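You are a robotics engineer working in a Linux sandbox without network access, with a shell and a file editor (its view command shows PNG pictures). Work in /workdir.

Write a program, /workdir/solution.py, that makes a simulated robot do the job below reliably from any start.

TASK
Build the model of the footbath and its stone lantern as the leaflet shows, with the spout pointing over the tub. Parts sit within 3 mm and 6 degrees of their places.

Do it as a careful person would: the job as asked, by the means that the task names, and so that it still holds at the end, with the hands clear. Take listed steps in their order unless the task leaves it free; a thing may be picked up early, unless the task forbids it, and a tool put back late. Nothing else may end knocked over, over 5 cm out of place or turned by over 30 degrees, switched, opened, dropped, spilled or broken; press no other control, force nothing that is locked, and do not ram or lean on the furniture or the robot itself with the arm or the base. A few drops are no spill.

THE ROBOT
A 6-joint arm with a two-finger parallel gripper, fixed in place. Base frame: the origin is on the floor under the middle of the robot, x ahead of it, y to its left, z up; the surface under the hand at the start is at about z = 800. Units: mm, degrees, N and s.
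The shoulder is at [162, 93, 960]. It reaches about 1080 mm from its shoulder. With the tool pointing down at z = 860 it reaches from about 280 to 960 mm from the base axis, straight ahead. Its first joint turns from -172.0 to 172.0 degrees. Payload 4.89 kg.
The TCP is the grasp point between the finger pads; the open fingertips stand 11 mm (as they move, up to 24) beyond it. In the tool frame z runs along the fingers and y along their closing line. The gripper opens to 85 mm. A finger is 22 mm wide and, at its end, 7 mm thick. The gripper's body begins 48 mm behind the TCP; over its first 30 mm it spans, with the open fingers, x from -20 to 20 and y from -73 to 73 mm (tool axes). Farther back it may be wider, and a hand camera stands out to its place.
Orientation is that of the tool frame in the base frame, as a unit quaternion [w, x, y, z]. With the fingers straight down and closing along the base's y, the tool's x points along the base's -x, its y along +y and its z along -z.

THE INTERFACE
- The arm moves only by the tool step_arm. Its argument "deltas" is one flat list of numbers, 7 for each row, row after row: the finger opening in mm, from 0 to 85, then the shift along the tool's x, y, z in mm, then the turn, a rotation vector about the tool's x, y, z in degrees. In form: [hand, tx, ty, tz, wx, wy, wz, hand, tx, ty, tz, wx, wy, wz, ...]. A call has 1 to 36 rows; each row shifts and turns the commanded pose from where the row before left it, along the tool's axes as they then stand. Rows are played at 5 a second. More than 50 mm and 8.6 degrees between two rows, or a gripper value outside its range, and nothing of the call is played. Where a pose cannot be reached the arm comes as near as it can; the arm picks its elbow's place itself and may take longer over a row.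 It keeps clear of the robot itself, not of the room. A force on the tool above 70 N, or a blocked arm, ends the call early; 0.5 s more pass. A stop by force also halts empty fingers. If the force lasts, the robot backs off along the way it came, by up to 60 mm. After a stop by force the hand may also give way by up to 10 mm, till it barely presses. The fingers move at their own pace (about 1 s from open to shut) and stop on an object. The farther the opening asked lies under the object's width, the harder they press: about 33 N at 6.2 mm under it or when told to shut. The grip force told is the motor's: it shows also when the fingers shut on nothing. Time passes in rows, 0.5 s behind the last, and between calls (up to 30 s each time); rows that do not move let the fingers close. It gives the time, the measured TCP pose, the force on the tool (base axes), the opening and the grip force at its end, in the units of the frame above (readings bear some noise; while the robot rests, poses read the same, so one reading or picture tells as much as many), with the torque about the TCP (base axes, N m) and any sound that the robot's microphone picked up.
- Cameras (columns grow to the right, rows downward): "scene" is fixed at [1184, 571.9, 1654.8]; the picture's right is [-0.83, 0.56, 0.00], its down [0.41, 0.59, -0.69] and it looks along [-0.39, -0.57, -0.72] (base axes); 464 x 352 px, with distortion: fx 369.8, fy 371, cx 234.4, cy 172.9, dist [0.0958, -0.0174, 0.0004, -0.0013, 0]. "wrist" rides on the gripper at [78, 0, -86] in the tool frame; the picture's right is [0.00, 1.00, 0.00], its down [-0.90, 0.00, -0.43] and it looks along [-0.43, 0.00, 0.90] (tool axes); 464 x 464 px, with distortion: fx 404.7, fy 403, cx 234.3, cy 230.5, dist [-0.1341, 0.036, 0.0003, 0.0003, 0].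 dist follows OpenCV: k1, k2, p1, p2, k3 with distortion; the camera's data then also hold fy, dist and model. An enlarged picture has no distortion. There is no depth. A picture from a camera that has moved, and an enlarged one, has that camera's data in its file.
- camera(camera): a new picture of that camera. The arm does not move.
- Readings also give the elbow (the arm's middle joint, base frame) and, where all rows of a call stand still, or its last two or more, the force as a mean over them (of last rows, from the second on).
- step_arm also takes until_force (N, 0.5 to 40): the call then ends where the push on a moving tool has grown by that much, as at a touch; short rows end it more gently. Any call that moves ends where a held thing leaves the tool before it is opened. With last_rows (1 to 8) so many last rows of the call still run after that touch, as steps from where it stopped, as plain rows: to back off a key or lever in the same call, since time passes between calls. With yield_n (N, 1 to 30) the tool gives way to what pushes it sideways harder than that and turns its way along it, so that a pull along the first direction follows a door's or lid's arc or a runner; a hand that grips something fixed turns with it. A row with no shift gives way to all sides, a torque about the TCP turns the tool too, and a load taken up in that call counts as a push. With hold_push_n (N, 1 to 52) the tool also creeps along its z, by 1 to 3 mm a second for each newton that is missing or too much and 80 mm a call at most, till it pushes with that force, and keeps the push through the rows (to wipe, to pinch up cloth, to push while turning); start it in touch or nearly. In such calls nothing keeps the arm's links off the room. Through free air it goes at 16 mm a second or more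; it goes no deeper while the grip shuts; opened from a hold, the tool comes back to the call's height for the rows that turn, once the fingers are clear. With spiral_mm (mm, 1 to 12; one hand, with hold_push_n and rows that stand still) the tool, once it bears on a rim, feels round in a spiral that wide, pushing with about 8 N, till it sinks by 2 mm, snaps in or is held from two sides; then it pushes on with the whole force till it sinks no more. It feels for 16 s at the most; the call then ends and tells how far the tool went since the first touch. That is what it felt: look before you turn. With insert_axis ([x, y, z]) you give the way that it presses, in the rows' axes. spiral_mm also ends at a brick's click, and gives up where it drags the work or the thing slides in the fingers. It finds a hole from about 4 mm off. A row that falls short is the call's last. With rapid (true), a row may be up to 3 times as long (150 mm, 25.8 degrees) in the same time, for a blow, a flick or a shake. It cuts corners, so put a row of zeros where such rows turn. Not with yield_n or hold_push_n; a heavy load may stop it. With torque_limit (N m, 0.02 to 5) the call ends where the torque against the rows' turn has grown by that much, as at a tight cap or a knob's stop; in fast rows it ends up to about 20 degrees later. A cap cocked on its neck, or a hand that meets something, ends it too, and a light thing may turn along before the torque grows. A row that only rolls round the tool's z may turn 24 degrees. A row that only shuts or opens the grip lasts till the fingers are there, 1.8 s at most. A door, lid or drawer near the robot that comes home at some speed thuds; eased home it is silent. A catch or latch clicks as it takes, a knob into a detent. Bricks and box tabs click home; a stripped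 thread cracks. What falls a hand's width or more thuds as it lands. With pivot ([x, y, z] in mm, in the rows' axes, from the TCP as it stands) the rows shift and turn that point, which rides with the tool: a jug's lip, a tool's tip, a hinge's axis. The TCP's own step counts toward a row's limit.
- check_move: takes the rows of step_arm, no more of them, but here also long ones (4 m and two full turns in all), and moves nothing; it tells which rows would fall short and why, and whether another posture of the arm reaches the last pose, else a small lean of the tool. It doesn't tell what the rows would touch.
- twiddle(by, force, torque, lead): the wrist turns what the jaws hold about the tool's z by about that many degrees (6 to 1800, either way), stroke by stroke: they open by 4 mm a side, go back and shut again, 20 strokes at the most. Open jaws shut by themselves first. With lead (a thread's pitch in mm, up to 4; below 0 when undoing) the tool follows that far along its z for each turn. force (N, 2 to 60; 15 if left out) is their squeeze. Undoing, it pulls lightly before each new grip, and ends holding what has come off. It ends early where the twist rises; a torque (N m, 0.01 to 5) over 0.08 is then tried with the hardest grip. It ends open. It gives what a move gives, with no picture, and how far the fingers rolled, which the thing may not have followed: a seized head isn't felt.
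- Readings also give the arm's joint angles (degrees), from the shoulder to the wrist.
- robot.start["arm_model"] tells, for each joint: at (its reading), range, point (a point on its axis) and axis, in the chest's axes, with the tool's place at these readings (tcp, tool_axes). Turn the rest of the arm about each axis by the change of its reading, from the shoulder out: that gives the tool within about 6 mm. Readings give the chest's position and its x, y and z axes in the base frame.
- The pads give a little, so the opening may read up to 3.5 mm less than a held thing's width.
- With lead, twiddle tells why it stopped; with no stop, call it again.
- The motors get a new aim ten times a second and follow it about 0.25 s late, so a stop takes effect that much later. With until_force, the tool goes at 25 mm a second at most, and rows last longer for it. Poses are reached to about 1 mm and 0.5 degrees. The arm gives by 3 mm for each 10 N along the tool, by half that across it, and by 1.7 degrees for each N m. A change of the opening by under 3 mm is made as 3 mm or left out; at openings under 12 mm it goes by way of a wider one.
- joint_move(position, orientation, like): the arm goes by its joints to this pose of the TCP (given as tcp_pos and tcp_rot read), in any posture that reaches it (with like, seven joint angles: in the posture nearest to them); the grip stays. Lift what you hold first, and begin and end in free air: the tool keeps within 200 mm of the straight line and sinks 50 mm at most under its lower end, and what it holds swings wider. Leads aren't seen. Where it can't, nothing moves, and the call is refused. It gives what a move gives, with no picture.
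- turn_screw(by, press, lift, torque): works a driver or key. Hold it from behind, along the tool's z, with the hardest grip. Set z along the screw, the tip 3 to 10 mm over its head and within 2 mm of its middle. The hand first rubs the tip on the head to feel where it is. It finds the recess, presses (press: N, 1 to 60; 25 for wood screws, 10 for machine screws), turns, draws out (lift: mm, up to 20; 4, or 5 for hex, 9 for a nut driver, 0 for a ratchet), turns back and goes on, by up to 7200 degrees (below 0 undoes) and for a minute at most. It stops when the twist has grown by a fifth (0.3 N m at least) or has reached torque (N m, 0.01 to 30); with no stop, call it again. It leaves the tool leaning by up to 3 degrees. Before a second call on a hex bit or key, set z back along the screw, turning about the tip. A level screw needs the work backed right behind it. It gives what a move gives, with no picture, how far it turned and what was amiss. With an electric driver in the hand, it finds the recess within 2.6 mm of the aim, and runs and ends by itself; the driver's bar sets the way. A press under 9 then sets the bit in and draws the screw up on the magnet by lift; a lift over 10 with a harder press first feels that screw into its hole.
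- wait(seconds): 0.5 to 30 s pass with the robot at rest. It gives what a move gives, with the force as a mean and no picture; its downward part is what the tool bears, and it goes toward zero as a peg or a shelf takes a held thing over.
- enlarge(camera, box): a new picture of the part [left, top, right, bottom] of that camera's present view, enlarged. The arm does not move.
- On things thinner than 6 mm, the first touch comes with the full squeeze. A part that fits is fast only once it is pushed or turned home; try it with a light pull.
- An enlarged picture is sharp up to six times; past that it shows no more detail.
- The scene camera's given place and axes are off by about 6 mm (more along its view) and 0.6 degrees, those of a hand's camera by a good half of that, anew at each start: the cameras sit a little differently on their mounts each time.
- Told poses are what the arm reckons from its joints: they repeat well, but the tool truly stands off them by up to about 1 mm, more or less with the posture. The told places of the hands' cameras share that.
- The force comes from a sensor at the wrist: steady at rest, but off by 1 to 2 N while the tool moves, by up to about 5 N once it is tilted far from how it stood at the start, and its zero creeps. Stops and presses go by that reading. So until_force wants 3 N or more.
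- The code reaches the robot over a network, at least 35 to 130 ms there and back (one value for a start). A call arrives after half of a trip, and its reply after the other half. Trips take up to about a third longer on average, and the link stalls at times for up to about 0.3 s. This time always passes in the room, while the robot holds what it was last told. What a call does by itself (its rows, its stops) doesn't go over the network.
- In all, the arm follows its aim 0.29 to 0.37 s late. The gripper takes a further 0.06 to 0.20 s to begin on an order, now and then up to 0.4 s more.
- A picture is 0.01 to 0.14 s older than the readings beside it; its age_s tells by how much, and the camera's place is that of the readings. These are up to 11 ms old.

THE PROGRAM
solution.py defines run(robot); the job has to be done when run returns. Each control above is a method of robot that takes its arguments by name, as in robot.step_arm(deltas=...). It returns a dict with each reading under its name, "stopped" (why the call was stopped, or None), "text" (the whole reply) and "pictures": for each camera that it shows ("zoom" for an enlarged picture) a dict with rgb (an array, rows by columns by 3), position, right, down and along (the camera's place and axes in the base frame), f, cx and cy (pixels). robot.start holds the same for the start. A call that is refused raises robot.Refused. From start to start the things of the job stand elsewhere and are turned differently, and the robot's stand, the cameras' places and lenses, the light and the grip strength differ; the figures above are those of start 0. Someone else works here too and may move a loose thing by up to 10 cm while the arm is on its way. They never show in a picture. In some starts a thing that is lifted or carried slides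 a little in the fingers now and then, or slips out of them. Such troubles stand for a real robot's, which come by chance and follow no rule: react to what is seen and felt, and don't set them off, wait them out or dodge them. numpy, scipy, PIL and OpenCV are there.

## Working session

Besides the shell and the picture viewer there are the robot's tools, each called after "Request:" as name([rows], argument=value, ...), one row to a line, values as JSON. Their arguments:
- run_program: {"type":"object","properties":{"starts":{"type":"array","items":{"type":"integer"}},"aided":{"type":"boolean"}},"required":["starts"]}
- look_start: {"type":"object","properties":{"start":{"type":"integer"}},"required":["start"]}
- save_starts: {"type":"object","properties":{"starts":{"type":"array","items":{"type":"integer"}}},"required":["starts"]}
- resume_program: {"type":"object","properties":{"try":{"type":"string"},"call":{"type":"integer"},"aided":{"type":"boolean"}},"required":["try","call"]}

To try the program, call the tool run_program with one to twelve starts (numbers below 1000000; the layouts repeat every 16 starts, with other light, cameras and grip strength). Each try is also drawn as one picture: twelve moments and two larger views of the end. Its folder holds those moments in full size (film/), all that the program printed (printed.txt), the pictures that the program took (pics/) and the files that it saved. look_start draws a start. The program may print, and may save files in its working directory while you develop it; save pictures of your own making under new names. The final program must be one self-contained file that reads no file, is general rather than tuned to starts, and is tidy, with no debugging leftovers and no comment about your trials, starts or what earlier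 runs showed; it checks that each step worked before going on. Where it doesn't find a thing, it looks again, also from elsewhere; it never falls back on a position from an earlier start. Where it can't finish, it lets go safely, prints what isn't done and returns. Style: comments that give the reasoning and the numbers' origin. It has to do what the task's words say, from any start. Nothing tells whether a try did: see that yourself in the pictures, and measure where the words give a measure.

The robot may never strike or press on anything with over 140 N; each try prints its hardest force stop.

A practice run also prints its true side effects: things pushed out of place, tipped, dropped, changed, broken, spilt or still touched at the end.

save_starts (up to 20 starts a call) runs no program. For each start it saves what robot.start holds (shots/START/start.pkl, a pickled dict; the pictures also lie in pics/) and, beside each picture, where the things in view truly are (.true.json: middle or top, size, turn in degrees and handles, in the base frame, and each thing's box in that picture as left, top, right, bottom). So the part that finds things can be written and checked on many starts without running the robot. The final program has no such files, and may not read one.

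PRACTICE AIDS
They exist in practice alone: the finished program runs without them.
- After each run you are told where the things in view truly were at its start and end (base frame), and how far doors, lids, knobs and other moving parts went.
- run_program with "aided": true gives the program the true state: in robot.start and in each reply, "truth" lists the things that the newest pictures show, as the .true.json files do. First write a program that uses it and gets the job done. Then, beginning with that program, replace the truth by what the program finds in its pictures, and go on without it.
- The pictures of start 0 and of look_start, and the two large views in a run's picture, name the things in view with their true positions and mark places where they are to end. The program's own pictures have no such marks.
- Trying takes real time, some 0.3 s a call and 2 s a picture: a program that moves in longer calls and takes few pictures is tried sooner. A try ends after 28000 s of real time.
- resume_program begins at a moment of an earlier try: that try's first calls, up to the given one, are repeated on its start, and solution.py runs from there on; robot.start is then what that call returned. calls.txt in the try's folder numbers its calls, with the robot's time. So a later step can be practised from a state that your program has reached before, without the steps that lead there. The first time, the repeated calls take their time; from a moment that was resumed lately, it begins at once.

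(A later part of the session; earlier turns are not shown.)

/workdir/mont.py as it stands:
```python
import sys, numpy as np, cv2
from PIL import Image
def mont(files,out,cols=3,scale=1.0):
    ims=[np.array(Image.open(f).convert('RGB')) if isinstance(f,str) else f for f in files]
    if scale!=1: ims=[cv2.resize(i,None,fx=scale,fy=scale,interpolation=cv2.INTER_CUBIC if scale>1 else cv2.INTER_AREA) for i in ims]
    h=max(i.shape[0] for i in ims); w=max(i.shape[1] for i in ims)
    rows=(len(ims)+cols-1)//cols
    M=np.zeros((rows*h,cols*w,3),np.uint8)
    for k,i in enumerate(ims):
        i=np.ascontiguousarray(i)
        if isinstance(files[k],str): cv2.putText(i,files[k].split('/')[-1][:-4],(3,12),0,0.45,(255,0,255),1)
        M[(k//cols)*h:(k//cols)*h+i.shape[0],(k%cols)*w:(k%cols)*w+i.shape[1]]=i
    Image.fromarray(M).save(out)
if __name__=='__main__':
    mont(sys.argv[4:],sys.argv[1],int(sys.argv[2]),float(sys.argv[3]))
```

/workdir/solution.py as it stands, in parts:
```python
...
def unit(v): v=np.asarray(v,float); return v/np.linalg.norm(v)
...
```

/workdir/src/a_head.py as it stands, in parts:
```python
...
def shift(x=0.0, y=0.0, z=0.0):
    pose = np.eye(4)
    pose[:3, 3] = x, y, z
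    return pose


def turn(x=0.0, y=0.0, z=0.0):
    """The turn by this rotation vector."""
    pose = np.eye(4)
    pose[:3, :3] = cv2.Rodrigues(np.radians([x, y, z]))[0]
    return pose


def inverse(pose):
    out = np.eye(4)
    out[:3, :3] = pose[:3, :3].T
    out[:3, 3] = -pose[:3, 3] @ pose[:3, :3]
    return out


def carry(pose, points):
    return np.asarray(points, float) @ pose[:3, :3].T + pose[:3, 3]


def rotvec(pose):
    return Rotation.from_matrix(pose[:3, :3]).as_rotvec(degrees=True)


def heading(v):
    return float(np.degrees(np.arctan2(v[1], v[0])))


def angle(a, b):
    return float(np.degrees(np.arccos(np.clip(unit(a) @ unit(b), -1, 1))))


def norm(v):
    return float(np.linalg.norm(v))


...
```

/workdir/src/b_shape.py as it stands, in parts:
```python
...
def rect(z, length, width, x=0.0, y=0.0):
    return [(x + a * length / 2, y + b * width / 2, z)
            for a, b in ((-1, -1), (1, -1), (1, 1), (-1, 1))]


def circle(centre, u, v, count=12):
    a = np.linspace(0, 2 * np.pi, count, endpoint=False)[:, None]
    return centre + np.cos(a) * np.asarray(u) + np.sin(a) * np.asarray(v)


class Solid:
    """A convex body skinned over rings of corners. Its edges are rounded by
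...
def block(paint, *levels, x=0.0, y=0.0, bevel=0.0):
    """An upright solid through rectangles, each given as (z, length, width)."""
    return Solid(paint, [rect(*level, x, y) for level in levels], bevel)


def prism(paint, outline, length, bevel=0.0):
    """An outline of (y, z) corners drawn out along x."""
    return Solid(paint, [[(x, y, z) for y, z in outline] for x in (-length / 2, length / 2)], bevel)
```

```bash
cd /workdir
cat >> src/b_shape.py <<'EOF'


def spread(corners, spacing):
    """Points all over a convex face, its edges included."""
    corners = np.asarray(corners, float)
    u = unit(corners[1] - corners[0])
    v = np.cross(unit(np.cross(u, corners[2] - corners[1])), u)
    flat = (corners - corners[0]) @ np.stack([u, v], 1)
    axes = [np.arange(lo + spacing / 2, hi, spacing) for lo, hi in zip(flat.min(0), flat.max(0))]
    grid = np.stack(np.meshgrid(*axes), -1).reshape(-1, 2)
    for a, b in zip(flat, np.roll(flat, -1, 0)):
        grid = grid[(grid - a) @ [a[1] - b[1], b[0] - a[0]] > 0]
    rim = [np.linspace(a, b, int(norm(b - a) / spacing) + 1, endpoint=False)
           for a, b in zip(corners, np.roll(corners, -1, 0))]
    return np.vstack(rim + [corners[0] + grid @ np.stack([u, v])])


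class Shape:
    """A kind of thing, upright, with its origin under its middle.

    marks: (paint, corners, normal) of holes and painted patches.
    turns: into how many like positions a full turn about z brings it.
    flats: pairs of faces for the pads, as (axis across them, low corner, high corner).
    """

    def __init__(self, name, solids, marks=(), turns=1, flats=(), reversible=False):
        self.name, self.solids, self.flats = name, solids, flats
        self.marks = [(paint, np.array(corners, float), n) for paint, corners, n in marks]
        self.corners = np.vstack([solid.corners for solid in solids])
        self.middle = (self.corners.min(0) + self.corners.max(0)) / 2
        self.radius = np.linalg.norm(self.corners - self.middle, axis=1).max()
        self.height = self.corners[:, 2].max()
        self.likes = [turn(z=360 * k / turns) for k in range(turns)]
        if reversible:
            self.likes += [like @ shift(z=self.height) @ turn(x=180) for like in self.likes]
        faces = [face for solid in solids for face, _ in solid.faces]
        self.skin = np.vstack([spread(face, max(3, self.radius / 30)) for face in faces])
        self.rough = thin_out(self.skin, max(8, self.radius / 14))
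        self._sample_edges()

    def _sample_edges(self):
        edges = [(*edge, solid.bevel, solid.smooth) for solid in self.solids
                 for edge in solid.edges if edge[2] @ edge[3] < 0.999]
        edges += [(a, b, n, n, 0.0, False) for _, corners, n in self.marks
                  for a, b in zip(corners, np.roll(corners, -1, 0))]
        # Short edges are sampled more densely: they alone fix a beam along its length.
        samples = [(a + (b - a) * t, unit(b - a), *rest) for a, b, *rest in edges
                   for t in np.linspace(0, 1, int(norm(b - a) ** 0.65) + 3)[1:-1]]
        self.edge_points = [np.array(column) for column in zip(*samples)]

    def outside(self, points):
        return np.min([solid.outside(points) for solid in self.solids], 0)


def thin_out(points, cell):
    return points[np.unique(np.round(points / cell), axis=0, return_index=True)[1]]


def hole(z, length, width, x=0.0, y=0.0, normal=Z):
    return "hole", rect(z, length, width, x, y), normal


def patches(paint, y, x_range, z_range, turns):
    """A patch on the side at y, repeated round the z axis."""
    (x0, x1), (z0, z1) = x_range, z_range
    corners = [(x0, y, z0), (x1, y, z0), (x1, y, z1), (x0, y, z1)]
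    ways = [turn(z=360 * k / turns) for k in range(turns)]
    return [(paint, carry(way, corners), way[:3, 1]) for way in ways]


def foot(paint, length, width, top=10.0, x=0.0):
    """A chamfered tenon that points down."""
    return block(paint, (0, length - 3.5, width - 3.5), (2.5, length, width), (top, length, width), x=x)


def peg(paint, bottom, top, tip, chamfer):
    """A chamfered tenon that points up."""
    return block(paint, (bottom, 8, 8), (top - chamfer, 8, 8), (top, tip, tip))


def beam(name, paint, length, mortises):
    marks = [hole(z, size, 8.6, x, normal=normal) for x, size in mortises
             for z, normal in ((0, -Z), (11, Z))]
    flats = [(axis, (-length / 2, -8, 0), (length / 2, 8, 11)) for axis in (1, 2)]
    return Shape(name, [block(paint, (0, length, 16), (11, length, 16))], marks, 2, flats, True)


# The kit's sizes, measured by fitting these shapes to enlarged pictures from several sides.
DECK = 18.0     # the base's upper face over the table
BASE = Shape(
    "base", [block("plate", (2, 230, 144), (DECK, 230, 144), x=22)],
    [hole(DECK, 9.4, 9.4, x, y) for x, y in ((-58, -42), (-58, 42), (58, -42), (58, 42), (-50, 0), (112, -44))]
    + [hole(DECK, 6.5, 16.5, x, y) for x in (-26, 26) for y in (-34, 34)]
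    + [("plate", rect(DECK, 76.7, 40.9), Z),
       ("moss", circle((110.3, 26, DECK + 0.2), 19.8 * X, 33.7 * Y, 24), Z)])
TUB = Shape(
    "tub", [block("wood", (0, 72.5, 36.5), (2.5, 76, 40), (17, 76, 40))],
    [("water", rect(17, 67, 31), Z)], 2,
    [(1, (-38, -20, 2.5), (38, 20, 17)), (0, (-38, -20, 2.5), (38, 20, 17))])
SPOUT = Shape(
    "spout",
    [foot("green", 9, 9), block("green", (10, 14, 14), (40, 14, 14), bevel=2.5),
     Solid("green", [circle(centre, (0.72, 0, 2.91), 3 * Y) for centre in ((6, 0, 33.4), (26.1, 0, 28.4))],
           smooth=True)],
    flats=[(1, (-6, -7, 11), (6, 7, 39))])
BENCH = Shape(
    "bench",
    [foot("red", 6, 15.8, 17, x) for x in (-26, 26)] + [block("red", (17, 70, 15.8), (25, 70, 15.8), bevel=0.7)],
    turns=2, flats=[(axis, (-35, -8, 17), (35, 8, 25)) for axis in (1, 0)])
POST = Shape(
    "post",
    [foot("brown", 9, 9), block("brown", (10, 14, 14), (72, 14, 14), bevel=0.6), peg("brown", 72, 93.5, 4, 3)],
    turns=4, flats=[(axis, (-7, -7, 10), (7, 7, 72)) for axis in (0, 1)])
SHORT_BEAM = beam("short beam", "red", 114, ((-42, 8.6), (0, 24.4), (42, 8.6)))
LONG_BEAM = beam("long beam", "brown", 160, ((-58, 8.6), (58, 8.6)))
GABLE = Shape(
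    "gable",
    [foot("brown", 24, 8), block("white", (10, 65, 12), (26.4, 65, 12), (41, 16, 12)), peg("brown", 41, 51, 4, 3)],
    [mark for x, top in ((-19, 32), (0, 41), (19, 32)) for mark in patches("brown", 6.2, (x - 2, x + 2), (10, top), 2)],
    2, [(1, (-16, -6, 10), (16, 6, 39))])
ROOF = Shape(
    "roof",
    [prism("slate", [(12 * s, 33), (66 * s, 0), (66 * s, 5), (12 * s, 36.5)], 168) for s in (-1, 1)]
    + [block("slate", (33, 172, 24), (52.5, 172, 24))],
    [hole(52.5, 24.6, 10.5)], 2, [(1, (-86, -12, 38), (86, 12, 52.5))])
VENT = Shape(
    "roof vent",
    [foot("brown", 24, 10), block("white", (10, 36, 22), (23, 36, 22)),
     prism("slate", [(-16, 23), (16, 23), (16, 31), (0, 38), (-16, 31)], 46, 0.7)],
    turns=2, flats=[(1, (-23, -16, 23), (23, 16, 31)), (0, (-23, -14, 23), (23, 14, 34))])
PILLAR = Shape(
    "lantern pillar",
    [foot("stone", 9, 9), block("stone", (10, 16, 16), (38, 16, 16), bevel=1.6), peg("stone", 38, 45.5, 4.6, 2.4)],
    turns=4, flats=[(axis, (-8, -8, 11), (8, 8, 37)) for axis in (0, 1)])
FIREBOX = Shape(
    "lantern firebox", [block("stone", (0, 24, 24), (20, 24, 24), bevel=1.0), peg("stone", 20, 27, 4.6, 2.4)],
    patches("yellow", 12.2, (-5.5, 5.5), (6, 16), 4) + [hole(0, 8.6, 8.6, normal=-Z)],
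    4, [(axis, (-12, -12, 0), (12, 12, 20)) for axis in (0, 1)])
CAP = Shape(
    "lantern cap",
    [block("stone", (0, 36, 36), (9, 36, 36), (18, 7, 7), bevel=0.6),
     Solid("stone", [circle(z * Z, r * X, r * Y) for z, r in ((17.5, 3.6), (20, 4.7), (22.4, 4.1), (27, 0.5))],
           smooth=True)],
    [hole(0, 8.6, 8.6, normal=-Z)], 4, [(axis, (-18, -18, 0), (18, 18, 9)) for axis in (0, 1)])
RACK = Shape(
    "rack", [block("wood", (0, 190, 130), (18, 190, 130))],
    [hole(18, length, 10.5, x, -45) for x, length in ((-75, 10.5), (-25, 10.5), (60, 25.2))])
# The leaflet is an A3 sheet on a board that leans back by 30 degrees, with a foot behind it.
LEAFLET = Shape(
    "leaflet", [prism("white", [(0, 0), (4, 0), (153, 262), (149, 264)], 422),
                block("white", (0, 422, 188), (2, 422, 188), y=98)])

RACKED = ([(POST, shift(x, 45, 8)) for x in (-75, -25, 25, 75)]
          + [(GABLE, shift(x, 0, 8)) for x in (-50, 50)])

# The leaflet's steps 2 to 13: the part, its place on the base, and how deep its joint is.
# The tub goes in before the spout, whose pipe (its x axis) then points over it.
STEPS = (
    [(TUB, shift(0, 0, DECK - 6), 6), (SPOUT, shift(-50, 0, DECK - 10), 10)]
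    + [(BENCH, shift(0, y, DECK - 8), 8) for y in (34, -34)]
    + [(POST, shift(x, y, DECK - 10), 10) for y in (42, -42) for x in (58, -58)]
    + [(SHORT_BEAM, shift(x, 0, DECK + 62) @ turn(z=90), 21.5) for x in (-58, 58)]
    + [(LONG_BEAM, shift(0, y, DECK + 73), 10.5) for y in (42, -42)]
    + [(GABLE, shift(x, 0, DECK + 63) @ turn(z=90), 10) for x in (58, -58)]
    + [(LONG_BEAM, shift(0, 0, DECK + 104), 10), (ROOF, shift(0, 0, DECK + 76), 10),
       (VENT, shift(0, 0, DECK + 118.5), 10), (PILLAR, shift(112, -44, DECK - 10), 10),
       (FIREBOX, shift(112, -44, DECK + 28), 7.5), (CAP, shift(112, -44, DECK + 48), 7)])
KIT = [shape for shape, _, _ in STEPS]


class Body:
    """A thing in the room. `seat` is its place on the base once it is built in."""

    def __init__(self, shape, pose):
        self.shape, self.pose, self.seat = shape, pose, None

    @property
    def middle(self):
        return carry(self.pose, self.shape.middle)
EOF
cat > src/c_arm.py <<'EOF'


# ---------------------------------------------------------------- the arm

TABLE = 800.0
# Lengths as robot.start["arm_model"] tells them.
SHOULDER = np.array([60.0, 0.0, 960.0])     # on the first joint's axis
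UPPER_ARM, FOREARM, WRIST_ASIDE, WRIST_LINK, WRIST_TO_TCP = 425.0, 392.0, 134.0, 100.0, 242.1
DOWN = turn(y=180)


class Trouble(Exception):
    """A step did not work out; the message says how."""


class Dropped(Trouble):
    """The held part has left the fingers."""


def posture(tool):
    """The last joint's angle and the links as (end, end, radius), elbow up;
    None where that is out of reach or near a joint's end or a singular posture."""
    along = tool[:3, 2]
    wrist = tool[:3, 3] - WRIST_TO_TCP * along
    out = wrist - SHOULDER
    if np.hypot(*out[:2]) < 300:
        return None
    first = np.arctan2(out[1], out[0]) - np.arcsin(WRIST_ASIDE / np.hypot(*out[:2]))
    ahead = np.array([np.cos(first), np.sin(first), 0])
    aside = np.array([-ahead[1], ahead[0], 0])
    link = unit((along @ ahead) * Z - along[2] * ahead)
    knuckle = wrist - WRIST_LINK * link
    r, h = (knuckle - SHOULDER) @ ahead, knuckle[2] - SHOULDER[2]
    bend = (r * r + h * h - UPPER_ARM ** 2 - FOREARM ** 2) / (2 * UPPER_ARM * FOREARM)
    if not -0.85 < bend < 0.975 or abs(along @ aside) > 0.93:     # elbow within 13 to 148 degrees
        return None
    second = np.arctan2(r, h) - np.arctan2(FOREARM * np.sqrt(1 - bend ** 2), UPPER_ARM + FOREARM * bend)
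    elbow = SHOULDER + UPPER_ARM * (np.sin(second) * ahead + np.cos(second) * Z)
    roll = np.degrees(np.arctan2(link @ tool[:3, 1], -link @ tool[:3, 0]))
    forearm_end = knuckle - 127 * aside
    return roll, [(SHOULDER + 138 * aside, elbow + 138 * aside, 50), (elbow, elbow + 150 * aside, 65),
                  (elbow, forearm_end, 45), (forearm_end, knuckle, 55), (knuckle, wrist, 55),
                  (wrist, tool[:3, 3] - 110 * along, 48)]


def fingertip(opening):
    """How far the tips stand beyond the TCP: they swing on 57 mm links, from 11 to 24 mm."""
    return min(24.0, np.sqrt(57.15 ** 2 - (opening / 2 - 5) ** 2) - 32.1)


def hand_boxes(opening):
    """The half of the hand at y > 0 as boxes (low corner, high corner), from the stated
    sizes and from pictures: pad, finger, two links, body, barrel, camera with its stalk."""
    y, tip = opening / 2, fingertip(opening)
    return np.array([[(-11, y, tip - 38), (11, y + 7.5, tip)],
                     [(-8, y + 7, tip - 38), (8, y + 15, tip - 4)],
                     [(-20, y + 2, -48), (20, y + 24, tip - 34)],
                     [(-20, y + 2, -48), (20, min(73, y + 42), tip - 46)],
                     [(-20, 0, -80), (20, 73, -48)],
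                     [(-38, 0, -145), (38, 40, -74)],
                     [(38, 0, -122), (104, 20, -76)]])


def hand_gap(points, opening):
    """The least distance from the hand of points given in the tool's frame."""
    points = np.column_stack([points[:, 0], np.abs(points[:, 1]), points[:, 2]])
    points = points[((points > (-65, -1, -170)) & (points < (130, 100, 50))).all(1)]
    gap = 25.0
    for low, high in hand_boxes(opening) if len(points) else ():
        beyond = np.maximum(np.maximum(low - points, points - high), 0)
        gap = min(gap, np.sqrt(np.einsum("ij,ij->i", beyond, beyond).min()))
    return gap


def hand_height(tool, opening):
    """The height of the hand's lowest corner over the table."""
    up = np.array([tool[2, 0], -abs(tool[2, 1]), tool[2, 2]])
    return tool[2, 3] + (hand_boxes(opening) * up).min(1).sum(1).min() - TABLE


def between(start, end, stride=45.0):
    """Poses from after start to end, a row apart. The hand rolls the way that
    keeps the last joint within its range."""
    ends = posture(start), posture(end)
    lean = unit(np.cross(start[:3, 2], end[:3, 2])) * angle(start[:3, 2], end[:3, 2])
    twist = heading((inverse(turn(*lean) @ start) @ end)[:3, 0])
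    if all(ends):
        twist += 360 * round((ends[1][0] - ends[0][0] - twist) / 360)
    way = end[:3, 3] - start[:3, 3]
    count = int(max(norm(way) / stride, np.hypot(norm(lean), twist) / 8.0)) + 1
    poses = []
    for t in np.arange(1, count + 1) / count:
        pose = turn(*lean * t) @ start @ turn(z=twist * t)
        pose[:3, 3] = start[:3, 3] + way * t
        poses.append(pose)
    return poses


class Room:
    """What the arm has to keep clear of, as points on the things' faces."""

    def __init__(self, bodies):
        none = [np.zeros((0, 3))]
        self.skin = np.vstack(none + [carry(body.pose, body.shape.skin) for body in bodies])
        self.rough = np.vstack(none + [carry(body.pose, body.shape.rough) for body in bodies])
        self.tall = self.rough[self.rough[:, 2] > TABLE + 60]
        self.tree = cKDTree(self.rough)

    def reaches(self, tool, margin=12.0, roll_limit=168.0):
        """Whether the arm can take this pose with its links clear."""
        found = posture(tool)
        if not found or abs(found[0]) > roll_limit:
            return False
        for a, b, radius in found[1]:
            offsets = self.tall - a
            offsets -= np.clip(offsets @ (b - a) / ((b - a) @ (b - a)), 0, 1)[:, None] * (b - a)
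            nearest = np.sqrt(np.einsum("ij,ij->i", offsets, offsets).min(initial=1e9))
            if min(nearest, a[2] - TABLE, b[2] - TABLE) < radius + margin:
                return False
        return True

    def gap(self, tool, opening):
        """The hand's distance from the things, up to 25 mm."""
        return hand_gap(carry(inverse(tool), self.skin), opening)

    def free(self, tool, opening, load, margin):
        """Whether arm, hand and load (points in the tool's frame) pass here."""
        if hand_height(tool, opening) < margin or not self.reaches(tool, 6.0, 173.0):
            return False
        if hand_gap(carry(inverse(tool), self.rough), opening) < margin:
            return False
        if load is None:
            return True
        load = carry(tool, load)
        return (load[:, 2].min() > TABLE + margin
                and self.tree.query(load, distance_upper_bound=margin)[0].min() >= margin)

    def route(self, start, end, opening, load=None):
        """A clear way as a list of poses, or None. It keeps 20 mm off everything,
        less only near its two ends."""
        def clear(pose):
            travelled = min(norm(pose[:3, 3] - other[:3, 3]) for other in (start, end))
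            return travelled < 1 or self.free(pose, opening, load, min(20.0, 1 + travelled / 4))

        for stations in self._detours(start, end):
            legs = list(zip([start] + stations, stations + [end]))
            if all(map(clear, stations)) and all(clear(pose) for leg in legs for pose in between(*leg, 18.0)):
                return [pose for leg in legs for pose in between(*leg)]
        return None

    @staticmethod
    def _detours(start, end):
        def raised(pose, z, inward):
            toward = unit((SHOULDER - pose[:3, 3]) * (1, 1, 0))
            rise = max(0.0, z - pose[2, 3])
            return [shift(*(rise * (Z + inward * toward))) @ pose] if rise > 1 else []

        if norm(start[:2, 3] - end[:2, 3]) < 40:
            yield []
        # From 130 mm up, hand and load pass over any loose part, wherever it has got to.
        heights = TABLE + np.array([130, 170, 210, 250, 300, 350, 400])
        for z, inward in itertools.product(heights, (0.0, 0.4, 1.0)):
            yield raised(start, z, inward) + raised(end, z, inward)
        direct = between(start, end, 10.0)
        for z, share, radius in itertools.product(heights[1:], (0.5, 0.0, 0.99), (700, 780, 600)):
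            via = direct[int(share * len(direct))].copy()
            toward = unit((direct[len(direct) // 2][:3, 3] - SHOULDER) * (1, 1, 0))
            via[:3, 3] = *(SHOULDER + radius * toward)[:2], z
            for lift, inward in ((z, 0.0), (z, 0.5), (heights[0], 0.4)):
                yield raised(start, lift, inward) + [via] + raised(end, lift, inward)


class Arm:
    """Turns poses into rows and keeps the last readings."""

    def __init__(self, robot):
        self.robot = robot
        self.asked = 85.0       # the opening that the rows ask for
        self._read(robot.start)

    def _read(self, reply):
        w, x, y, z = reply["tcp_rot"]
        self.tool = shift(*reply["tcp_pos"])
        self.tool[:3, :3] = Rotation.from_quat([x, y, z, w]).as_matrix()
        self.opening = reply["opening"]
        self.force = np.array(reply.get("mean force", reply["ft_force"]))

    def play(self, poses, still=2, **options):
        """Goes through the poses, then stands for some rows so that the arm stops
        ringing. Returns why it was stopped, or None."""
        poses = list(poses) or [self.tool]
        poses += poses[-1:] * still
        for first in range(0, len(poses), 36):
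            batch = poses[first:first + 36]
            steps = [inverse(a) @ b for a, b in zip([self.tool] + batch, batch)]
            rows = [float(n) for step in steps for n in (self.asked, *step[:3, 3], *rotvec(step))]
            reply = self.robot.step_arm(deltas=rows, **options)
            self._read(reply)
            if reply["stopped"]:
                return reply["stopped"]
        return None

    def line(self, goal, stride=45.0, still=2, **options):
        return self.play(between(self.tool, goal, stride), still, **options)

    def fingers(self, opening):
        self.asked = float(np.clip(opening, 0, 85))
        self.play([], still=2)

    def rest(self):
        self._read(self.robot.wait(seconds=0.5))
EOF
mkdir -p dev; cat > build.py <<'EOF'
import sys,glob
s=''.join(open(f).read() for f in sorted(glob.glob('/workdir/src/*.py')))
for d in sys.argv[1:]: s+='\n\n'+open(f'/workdir/dev/{d}.py').read()
open('/workdir/solution.py','w').write(s)
EOF
cat > dev/survey0.py <<'EOF'
import pickle
def run(robot):
    arm=Arm(robot); w=robot.start['pictures']['wrist']; sc=robot.start['pictures']['scene']
    cam=np.eye(4); cam[:3]=np.stack([w['right'],w['down'],w['along'],w['position']],1); mount=inverse(arm.tool)@cam
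    aim=sc['position']+sc['along']*(800-sc['position'][2])/sc['along'][2]
    az0=heading(aim-SHOULDER); out=[]
    arm.line(shift(z=1135-arm.tool[2,3])@arm.tool)
    for r,azs in ((610,(-40,-20,0,20,40)),(830,(36,18,0,-18,-36))):
        for a in azs:
            d=turn(z=az0+a)
            tool=shift(*SHOULDER[:2])@d@shift(min(r,730)-110,0,1135)@DOWN@turn(y=18 if r<700 else 4)
            arm.line(tool,still=3)
            p=robot.camera(camera='wrist')['pictures']['wrist']; out.append((p,arm.tool,arm.opening))
            if a==0:
                for box in ([116,60,348,292],[190,150,268,228]):
                    p=robot.enlarge(camera='wrist',box=box)['pictures']['zoom']; out.append((p,arm.tool,arm.opening))
    pickle.dump((out,robot.start,mount),open('survey.pkl','wb'))
EOF
python3 build.py survey0; time python3 -c "
exec(open('solution.py').read())
for s in set(KIT)|{BASE,RACK,LEAFLET}: print(s.name,len(s.skin),len(s.rough),len(s.edge_points[0]))
t=shift(60)@shift(620,0,1135)@DOWN@turn(y=4); print(posture(t)[0],posture(t)[1][0]); print(posture(shift(427.3,-471.9,1125)@DOWN)[0])"
```

```text
gable 1379 112 456
base 4624 826 634
roof 6106 800 572
bench 1162 78 300
lantern firebox 693 67 264
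lantern cap 1020 59 356
long beam 1506 126 240
lantern pillar 716 52 244
spout 895 55 316
roof vent 1611 121 333
leaflet 6485 738 718
tub 1597 138 256
post 1113 86 276
short beam 1116 90 268
rack 4874 930 316
-12.116968847899976 (array([ 89.03493043, 134.91098108, 960.        ]), array([ 217.42696462,  107.27902887, 1364.19915979]), 50)
-65.05374272177208
real	0m0.541s
user	0m0.585s
sys	0m0.067s
```

Request:
run_program(starts=[0,3,5,6,8,13,14,15])

```text
start 0: the program ran to its end; ended at 25 s after 25 calls; force stops 0; side effects: none; picture: runs/007_start0/film.png
truly, at the start (base frame, mm): model tub middle [869.0, -268.0, 808.0], turned 50.0 degrees; model bench middle [870.0, -145.0, 813.0], turned -154.0 degrees; model bench middle [666.0, -259.0, 813.0], turned 42.0 degrees; model post middle [760.0, -496.0, 855.0], turned 88.0 degrees; model post middle [762.0, -446.0, 855.0], turned 88.0 degrees; model post middle [764.0, -396.0, 855.0], turned 88.0 degrees; model post middle [766.0, -346.0, 855.0], turned 88.0 degrees; bamboo spout middle [921.0, -497.0, 820.0], turned -50.0 degrees; short beam middle [904.0, -41.0, 805.0], turned -152.0 degrees; white gable middle [806.0, -472.0, 833.0], turned 88.0 degrees; short beam middle [874.0, 38.0, 805.0], turned -167.0 degrees; white gable middle [810.0, -372.0, 833.0], turned 88.0 degrees; long beam middle [923.0, 218.0, 805.0], turned 99.0 degrees; long beam middle [824.0, 174.0, 805.0], turned 66.0 degrees; long beam middle [811.0, 331.0, 805.0], turned -133.0 degrees; model roof middle [597.0, 268.0, 827.0], turned -99.0 degrees
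truly, at the end (base frame, mm): model tub middle [869.0, -268.0, 808.0], turned 50.0 degrees; model bench middle [870.0, -145.0, 813.0], turned -154.0 degrees; model bench middle [666.0, -259.0, 813.0], turned 42.0 degrees; model post middle [760.0, -496.0, 855.0], turned 88.0 degrees; model post middle [762.0, -446.0, 855.0], turned 88.0 degrees; model post middle [764.0, -396.0, 855.0], turned 88.0 degrees; model post middle [766.0, -346.0, 855.0], turned 88.0 degrees; bamboo spout middle [921.0, -497.0, 820.0], turned -50.0 degrees; short beam middle [904.0, -41.0, 805.0], turned -152.0 degrees; white gable middle [806.0, -472.0, 833.0], turned 88.0 degrees; short beam middle [874.0, 38.0, 805.0], turned -167.0 degrees; white gable middle [810.0, -372.0, 833.0], turned 88.0 degrees; long beam middle [923.0, 218.0, 805.0], turned 99.0 degrees; long beam middle [824.0, 174.0, 805.0], turned 66.0 degrees; long beam middle [811.0, 331.0, 805.0], turned -133.0 degrees; model roof middle [597.0, 268.0, 827.0], turned -99.0 degrees

start 3: the program ran to its end; ended at 25 s after 25 calls; force stops 0; side effects: none; picture: runs/007_start3/film.png
truly, at the start (base frame, mm): model tub middle [561.0, -469.0, 808.0], turned -78.0 degrees; model bench middle [756.0, -244.0, 813.0], turned -61.0 degrees; model bench middle [603.0, -376.0, 813.0], turned 45.0 degrees; model post middle [665.0, -621.0, 855.0], turned 89.0 degrees; model post middle [666.0, -571.0, 855.0], turned 89.0 degrees; model post middle [668.0, -521.0, 855.0], turned 89.0 degrees; model post middle [669.0, -471.0, 855.0], turned 89.0 degrees; bamboo spout middle [684.0, -399.0, 820.0], turned -179.0 degrees; short beam middle [783.0, 28.0, 805.0], turned 77.0 degrees; white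 gable middle [711.0, -597.0, 833.0], turned 89.0 degrees; short beam middle [811.0, -154.0, 805.0], turned -92.0 degrees; white gable middle [713.0, -497.0, 833.0], turned 89.0 degrees; long beam middle [713.0, 249.0, 805.0], turned 88.0 degrees; long beam middle [819.0, 196.0, 805.0], turned 89.0 degrees; long beam middle [566.0, 254.0, 805.0], turned -170.0 degrees; model roof middle [607.0, 92.0, 827.0], turned 89.0 degrees
truly, at the end (base frame, mm): model tub middle [561.0, -469.0, 808.0], turned -78.0 degrees; model bench middle [756.0, -244.0, 813.0], turned -61.0 degrees; model bench middle [603.0, -376.0, 813.0], turned 45.0 degrees; model post middle [665.0, -621.0, 855.0], turned 89.0 degrees; model post middle [666.0, -571.0, 855.0], turned 89.0 degrees; model post middle [668.0, -521.0, 855.0], turned 89.0 degrees; model post middle [669.0, -471.0, 855.0], turned 89.0 degrees; bamboo spout middle [684.0, -399.0, 820.0], turned -179.0 degrees; short beam middle [783.0, 28.0, 805.0], turned 77.0 degrees; white gable middle [711.0, -597.0, 833.0], turned 89.0 degrees; short beam middle [811.0, -154.0, 805.0], turned -92.0 degrees; white gable middle [713.0, -497.0, 833.0], turned 89.0 degrees; long beam middle [713.0, 249.0, 805.0], turned 88.0 degrees; long beam middle [819.0, 196.0, 805.0], turned 89.0 degrees; long beam middle [566.0, 254.0, 805.0], turned -170.0 degrees; model roof middle [607.0, 92.0, 827.0], turned 89.0 degrees

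start 5: the program ran to its end; ended at 27 s after 25 calls; force stops 0; side effects: none; picture: runs/007_start5/film.png
truly, at the start (base frame, mm): model tub middle [758.0, -20.0, 808.0], turned -136.0 degrees; model bench middle [708.0, -416.0, 813.0], turned 36.0 degrees; model bench middle [355.0, -422.0, 813.0], turned 59.0 degrees; model post middle [770.0, -191.0, 855.0], turned -135.0 degrees; model post middle [735.0, -226.0, 855.0], turned -135.0 degrees; model post middle [700.0, -261.0, 855.0], turned -135.0 degrees; model post middle [664.0, -297.0, 855.0], turned -135.0 degrees; bamboo spout middle [468.0, -347.0, 820.0], turned -104.0 degrees; short beam middle [244.0, -583.0, 805.0], turned -130.0 degrees; white gable middle [721.0, -177.0, 833.0], turned -135.0 degrees; short beam middle [386.0, -689.0, 805.0], turned 160.0 degrees; white gable middle [650.0, -247.0, 833.0], turned -135.0 degrees; long beam middle [198.0, -515.0, 805.0], turned 38.0 degrees; long beam middle [98.0, -690.0, 805.0], turned -132.0 degrees; long beam middle [165.0, -754.0, 805.0], turned -134.0 degrees; model roof middle [284.0, -884.0, 827.0], turned -24.0 degrees
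truly, at the end (base frame, mm): model tub middle [758.0, -20.0, 808.0], turned -136.0 degrees; model bench middle [708.0, -416.0, 813.0], turned 36.0 degrees; model post middle [770.0, -191.0, 855.0], turned -135.0 degrees; model post middle [735.0, -226.0, 855.0], turned -135.0 degrees; model post middle [700.0, -261.0, 855.0], turned -135.0 degrees; model post middle [664.0, -297.0, 855.0], turned -135.0 degrees; short beam middle [244.0, -583.0, 805.0], turned -130.0 degrees; white gable middle [721.0, -177.0, 833.0], turned -135.0 degrees; white gable middle [650.0, -247.0, 833.0], turned -135.0 degrees; long beam middle [198.0, -515.0, 805.0], turned 38.0 degrees; long beam middle [98.0, -690.0, 805.0], turned -132.0 degrees; long beam middle [165.0, -754.0, 805.0], turned -134.0 degrees; model roof middle [284.0, -884.0, 827.0], turned -24.0 degrees; steam vent middle [637.0, -130.0, 819.0], turned -156.0 degrees; stone pillar middle [751.0, -435.0, 823.0], turned -165.0 degrees; stone light box middle [555.0, -274.0, 813.0], turned -66.0 degrees

start 6: the program ran to its end; ended at 27 s after 25 calls; force stops 0; side effects: none; picture: runs/007_start6/film.png
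truly, at the start (base frame, mm): model tub middle [858.0, -86.0, 808.0], turned 135.0 degrees; model bench middle [903.0, -191.0, 813.0], turned 19.0 degrees; model bench middle [616.0, -425.0, 813.0], turned -61.0 degrees; model post middle [801.0, -493.0, 855.0], turned 85.0 degrees; model post middle [805.0, -443.0, 855.0], turned 85.0 degrees; model post middle [810.0, -393.0, 855.0], turned 85.0 degrees; model post middle [814.0, -344.0, 855.0], turned 85.0 degrees; bamboo spout middle [693.0, -379.0, 820.0], turned -1.0 degrees; short beam middle [877.0, 64.0, 805.0], turned -23.0 degrees; white gable middle [848.0, -472.0, 833.0], turned 85.0 degrees; short beam middle [711.0, 98.0, 805.0], turned -51.0 degrees; white gable middle [857.0, -372.0, 833.0], turned 85.0 degrees; long beam middle [863.0, 295.0, 805.0], turned 88.0 degrees; long beam middle [913.0, 267.0, 805.0], turned 102.0 degrees; long beam middle [773.0, 244.0, 805.0], turned 65.0 degrees; model roof middle [620.0, 313.0, 827.0], turned -2.0 degrees
truly, at the end (base frame, mm): model tub middle [858.0, -86.0, 808.0], turned 135.0 degrees; model bench middle [903.0, -191.0, 813.0], turned 19.0 degrees; model bench middle [616.0, -425.0, 813.0], turned -61.0 degrees; model post middle [801.0, -493.0, 855.0], turned 85.0 degrees; model post middle [805.0, -443.0, 855.0], turned 85.0 degrees; model post middle [810.0, -393.0, 855.0], turned 85.0 degrees; model post middle [814.0, -344.0, 855.0], turned 85.0 degrees; bamboo spout middle [693.0, -379.0, 820.0], turned -1.0 degrees; short beam middle [877.0, 64.0, 805.0], turned -23.0 degrees; white gable middle [848.0, -472.0, 833.0], turned 85.0 degrees; short beam middle [711.0, 98.0, 805.0], turned -51.0 degrees; white gable middle [857.0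, -372.0, 833.0], turned 85.0 degrees; long beam middle [863.0, 295.0, 805.0], turned 88.0 degrees; long beam middle [913.0, 267.0, 805.0], turned 102.0 degrees; long beam middle [773.0, 244.0, 805.0], turned 65.0 degrees; model roof middle [620.0, 313.0, 827.0], turned -2.0 degrees

start 8: the program ran to its end; ended at 26 s after 25 calls; force stops 0; side effects: none; picture: runs/007_start8/film.png
truly, at the start (base frame, mm): model tub middle [791.0, -269.0, 808.0], turned 97.0 degrees; model bench middle [796.0, -8.0, 813.0], turned 111.0 degrees; model bench middle [538.0, -291.0, 813.0], turned -9.0 degrees; model post middle [654.0, -502.0, 855.0], turned 89.0 degrees; model post middle [655.0, -452.0, 855.0], turned 89.0 degrees; model post middle [655.0, -402.0, 855.0], turned 89.0 degrees; model post middle [656.0, -352.0, 855.0], turned 89.0 degrees; bamboo spout middle [501.0, -492.0, 820.0], turned -29.0 degrees; short beam middle [727.0, -52.0, 805.0], turned -96.0 degrees; white gable middle [699.0, -477.0, 833.0], turned 89.0 degrees; short beam middle [609.0, 118.0, 805.0], turned -175.0 degrees; white gable middle [701.0, -377.0, 833.0], turned 89.0 degrees; long beam middle [758.0, 147.0, 805.0], turned 85.0 degrees; long beam middle [784.0, 326.0, 805.0], turned -58.0 degrees; long beam middle [680.0, 381.0, 805.0], turned -92.0 degrees; model roof middle [500.0, 323.0, 827.0], turned -43.0 degrees
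truly, at the end (base frame, mm): model tub middle [791.0, -269.0, 808.0], turned 97.0 degrees; model bench middle [796.0, -8.0, 813.0], turned 111.0 degrees; model bench middle [538.0, -291.0, 813.0], turned -9.0 degrees; model post middle [654.0, -502.0, 855.0], turned 89.0 degrees; model post middle [655.0, -452.0, 855.0], turned 89.0 degrees; model post middle [655.0, -402.0, 855.0], turned 89.0 degrees; model post middle [656.0, -352.0, 855.0], turned 89.0 degrees; bamboo spout middle [501.0, -492.0, 820.0], turned -29.0 degrees; short beam middle [727.0, -52.0, 805.0], turned -96.0 degrees; white gable middle [699.0, -477.0, 833.0], turned 89.0 degrees; short beam middle [609.0, 118.0, 805.0], turned -175.0 degrees; white gable middle [701.0, -377.0, 833.0], turned 89.0 degrees; long beam middle [758.0, 147.0, 805.0], turned 85.0 degrees; long beam middle [784.0, 326.0, 805.0], turned -58.0 degrees; long beam middle [680.0, 381.0, 805.0], turned -92.0 degrees; model roof middle [500.0, 323.0, 827.0], turned -43.0 degrees

start 13: the program ran to its end; ended at 26 s after 25 calls; force stops 0; side effects: none; picture: runs/007_start13/film.png
truly, at the start (base frame, mm): model tub middle [909.0, 115.0, 808.0], turned 86.0 degrees; model bench middle [897.0, -185.0, 813.0], turned -2.0 degrees; model bench middle [620.0, -41.0, 813.0], turned 106.0 degrees; model post middle [744.0, -435.0, 855.0], turned 92.0 degrees; model post middle [742.0, -385.0, 855.0], turned 92.0 degrees; model post middle [740.0, -335.0, 855.0], turned 92.0 degrees; model post middle [738.0, -285.0, 855.0], turned 92.0 degrees; bamboo spout middle [723.0, -524.0, 820.0], turned 120.0 degrees; short beam middle [816.0, 149.0, 805.0], turned 87.0 degrees; white gable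 middle [788.0, -408.0, 833.0], turned 92.0 degrees; short beam middle [870.0, -40.0, 805.0], turned -88.0 degrees; white gable middle [784.0, -308.0, 833.0], turned 92.0 degrees; long beam middle [772.0, 379.0, 805.0], turned 90.0 degrees; long beam middle [881.0, 360.0, 805.0], turned 55.0 degrees; long beam middle [805.0, 335.0, 805.0], turned 90.0 degrees; model roof middle [625.0, 343.0, 827.0], turned 100.0 degrees
truly, at the end (base frame, mm): model tub middle [909.0, 115.0, 808.0], turned 86.0 degrees; model bench middle [897.0, -185.0, 813.0], turned -2.0 degrees; model bench middle [620.0, -41.0, 813.0], turned 106.0 degrees; model post middle [744.0, -435.0, 855.0], turned 92.0 degrees; model post middle [742.0, -385.0, 855.0], turned 92.0 degrees; model post middle [740.0, -335.0, 855.0], turned 92.0 degrees; model post middle [738.0, -285.0, 855.0], turned 92.0 degrees; bamboo spout middle [723.0, -524.0, 820.0], turned 120.0 degrees; short beam middle [816.0, 149.0, 805.0], turned 87.0 degrees; white gable middle [788.0, -408.0, 833.0], turned 92.0 degrees; short beam middle [870.0, -40.0, 805.0], turned -88.0 degrees; white gable middle [784.0, -308.0, 833.0], turned 92.0 degrees; long beam middle [772.0, 379.0, 805.0], turned 90.0 degrees; long beam middle [881.0, 360.0, 805.0], turned 55.0 degrees; long beam middle [805.0, 335.0, 805.0], turned 90.0 degrees; model roof middle [625.0, 343.0, 827.0], turned 100.0 degrees

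start 14: the program ran to its end; ended at 25 s after 25 calls; force stops 0; side effects: none; picture: runs/007_start14/film.png
truly, at the start (base frame, mm): model tub middle [779.0, -80.0, 808.0], turned 51.0 degrees; model bench middle [772.0, -213.0, 813.0], turned 121.0 degrees; model bench middle [599.0, -257.0, 813.0], turned 40.0 degrees; model post middle [732.0, -447.0, 855.0], turned 95.0 degrees; model post middle [727.0, -397.0, 855.0], turned 95.0 degrees; model post middle [722.0, -347.0, 855.0], turned 95.0 degrees; model post middle [718.0, -297.0, 855.0], turned 95.0 degrees; bamboo spout middle [669.0, -230.0, 820.0], turned 103.0 degrees; short beam middle [686.0, 154.0, 805.0], turned -88.0 degrees; white gable middle [774.0, -418.0, 833.0], turned 95.0 degrees; short beam middle [786.0, 127.0, 805.0], turned 89.0 degrees; white gable middle [765.0, -318.0, 833.0], turned 95.0 degrees; long beam middle [795.0, 324.0, 805.0], turned -98.0 degrees; long beam middle [738.0, 341.0, 805.0], turned 91.0 degrees; long beam middle [690.0, 365.0, 805.0], turned 88.0 degrees; model roof middle [562.0, 357.0, 827.0], turned -119.0 degrees
truly, at the end (base frame, mm): model tub middle [779.0, -80.0, 808.0], turned 51.0 degrees; model bench middle [772.0, -213.0, 813.0], turned 121.0 degrees; model bench middle [599.0, -257.0, 813.0], turned 40.0 degrees; model post middle [732.0, -447.0, 855.0], turned 95.0 degrees; model post middle [727.0, -397.0, 855.0], turned 95.0 degrees; model post middle [722.0, -347.0, 855.0], turned 95.0 degrees; model post middle [718.0, -297.0, 855.0], turned 95.0 degrees; bamboo spout middle [669.0, -230.0, 820.0], turned 103.0 degrees; short beam middle [686.0, 154.0, 805.0], turned -88.0 degrees; white gable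 middle [774.0, -418.0, 833.0], turned 95.0 degrees; short beam middle [786.0, 127.0, 805.0], turned 89.0 degrees; white gable middle [765.0, -318.0, 833.0], turned 95.0 degrees; long beam middle [795.0, 324.0, 805.0], turned -98.0 degrees; long beam middle [738.0, 341.0, 805.0], turned 91.0 degrees; long beam middle [690.0, 365.0, 805.0], turned 88.0 degrees; model roof middle [562.0, 357.0, 827.0], turned -119.0 degrees

start 15: the program ran to its end; ended at 28 s after 25 calls; force stops 0; side effects: none; picture: runs/007_start15/film.png
truly, at the start (base frame, mm): model tub middle [768.0, -486.0, 808.0], turned -121.0 degrees; model bench middle [366.0, -549.0, 813.0], turned 104.0 degrees; model bench middle [485.0, -391.0, 813.0], turned -138.0 degrees; model post middle [727.0, -365.0, 855.0], turned -134.0 degrees; model post middle [692.0, -400.0, 855.0], turned -134.0 degrees; model post middle [657.0, -436.0, 855.0], turned -134.0 degrees; model post middle [622.0, -472.0, 855.0], turned -134.0 degrees; bamboo spout middle [559.0, -299.0, 820.0], turned 98.0 degrees; short beam middle [404.0, -605.0, 805.0], turned 36.0 degrees; white gable middle [677.0, -351.0, 833.0], turned -134.0 degrees; short beam middle [302.0, -795.0, 805.0], turned -132.0 degrees; white gable middle [607.0, -422.0, 833.0], turned -134.0 degrees; long beam middle [39.0, -852.0, 805.0], turned 24.0 degrees; long beam middle [233.0, -745.0, 805.0], turned -136.0 degrees; long beam middle [200.0, -834.0, 805.0], turned -136.0 degrees; model roof middle [291.0, -998.0, 827.0], turned -2.0 degrees
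truly, at the end (base frame, mm): model tub middle [768.0, -486.0, 808.0], turned -121.0 degrees; model bench middle [366.0, -549.0, 813.0], turned 104.0 degrees; model bench middle [485.0, -391.0, 813.0], turned -138.0 degrees; model post middle [622.0, -472.0, 855.0], turned -134.0 degrees; bamboo spout middle [559.0, -299.0, 820.0], turned 98.0 degrees; short beam middle [404.0, -605.0, 805.0], turned 36.0 degrees; short beam middle [302.0, -795.0, 805.0], turned -132.0 degrees; long beam middle [39.0, -852.0, 805.0], turned 24.0 degrees; long beam middle [233.0, -745.0, 805.0], turned -136.0 degrees; long beam middle [200.0, -834.0, 805.0], turned -136.0 degrees; model roof middle [291.0, -998.0, 827.0], turned -2.0 degrees; steam vent middle [764.0, -186.0, 819.0], turned 132.0 degrees; stone light box middle [626.0, -571.0, 813.0], turned 45.0 degrees; stone hat middle [432.0, -465.0, 813.0], turned -67.0 degrees
```

```bash
cd /workdir; sed -i 's/"roof vent"/"steam vent"/; s/"lantern pillar"/"stone pillar"/; s/"lantern firebox"/"light box"/; s/"lantern cap"/"stone hat"/; s/FIREBOX/LIGHT_BOX/g; s/\bCAP\b/HAT/g' src/b_shape.py; python3 -c "
import pickle
from mont import mont
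O=[]
for s in (0,3,5,6,8,13,14,15):
    out,st,m=pickle.load(open(f'runs/007_start{s}/survey.pkl','rb'))
    O+=[out[i][0]['rgb'] for i in (1,2,5,8,12,13)]
mont(O,'view/a.png',6,0.52)
"
```

```text
(no output)
```

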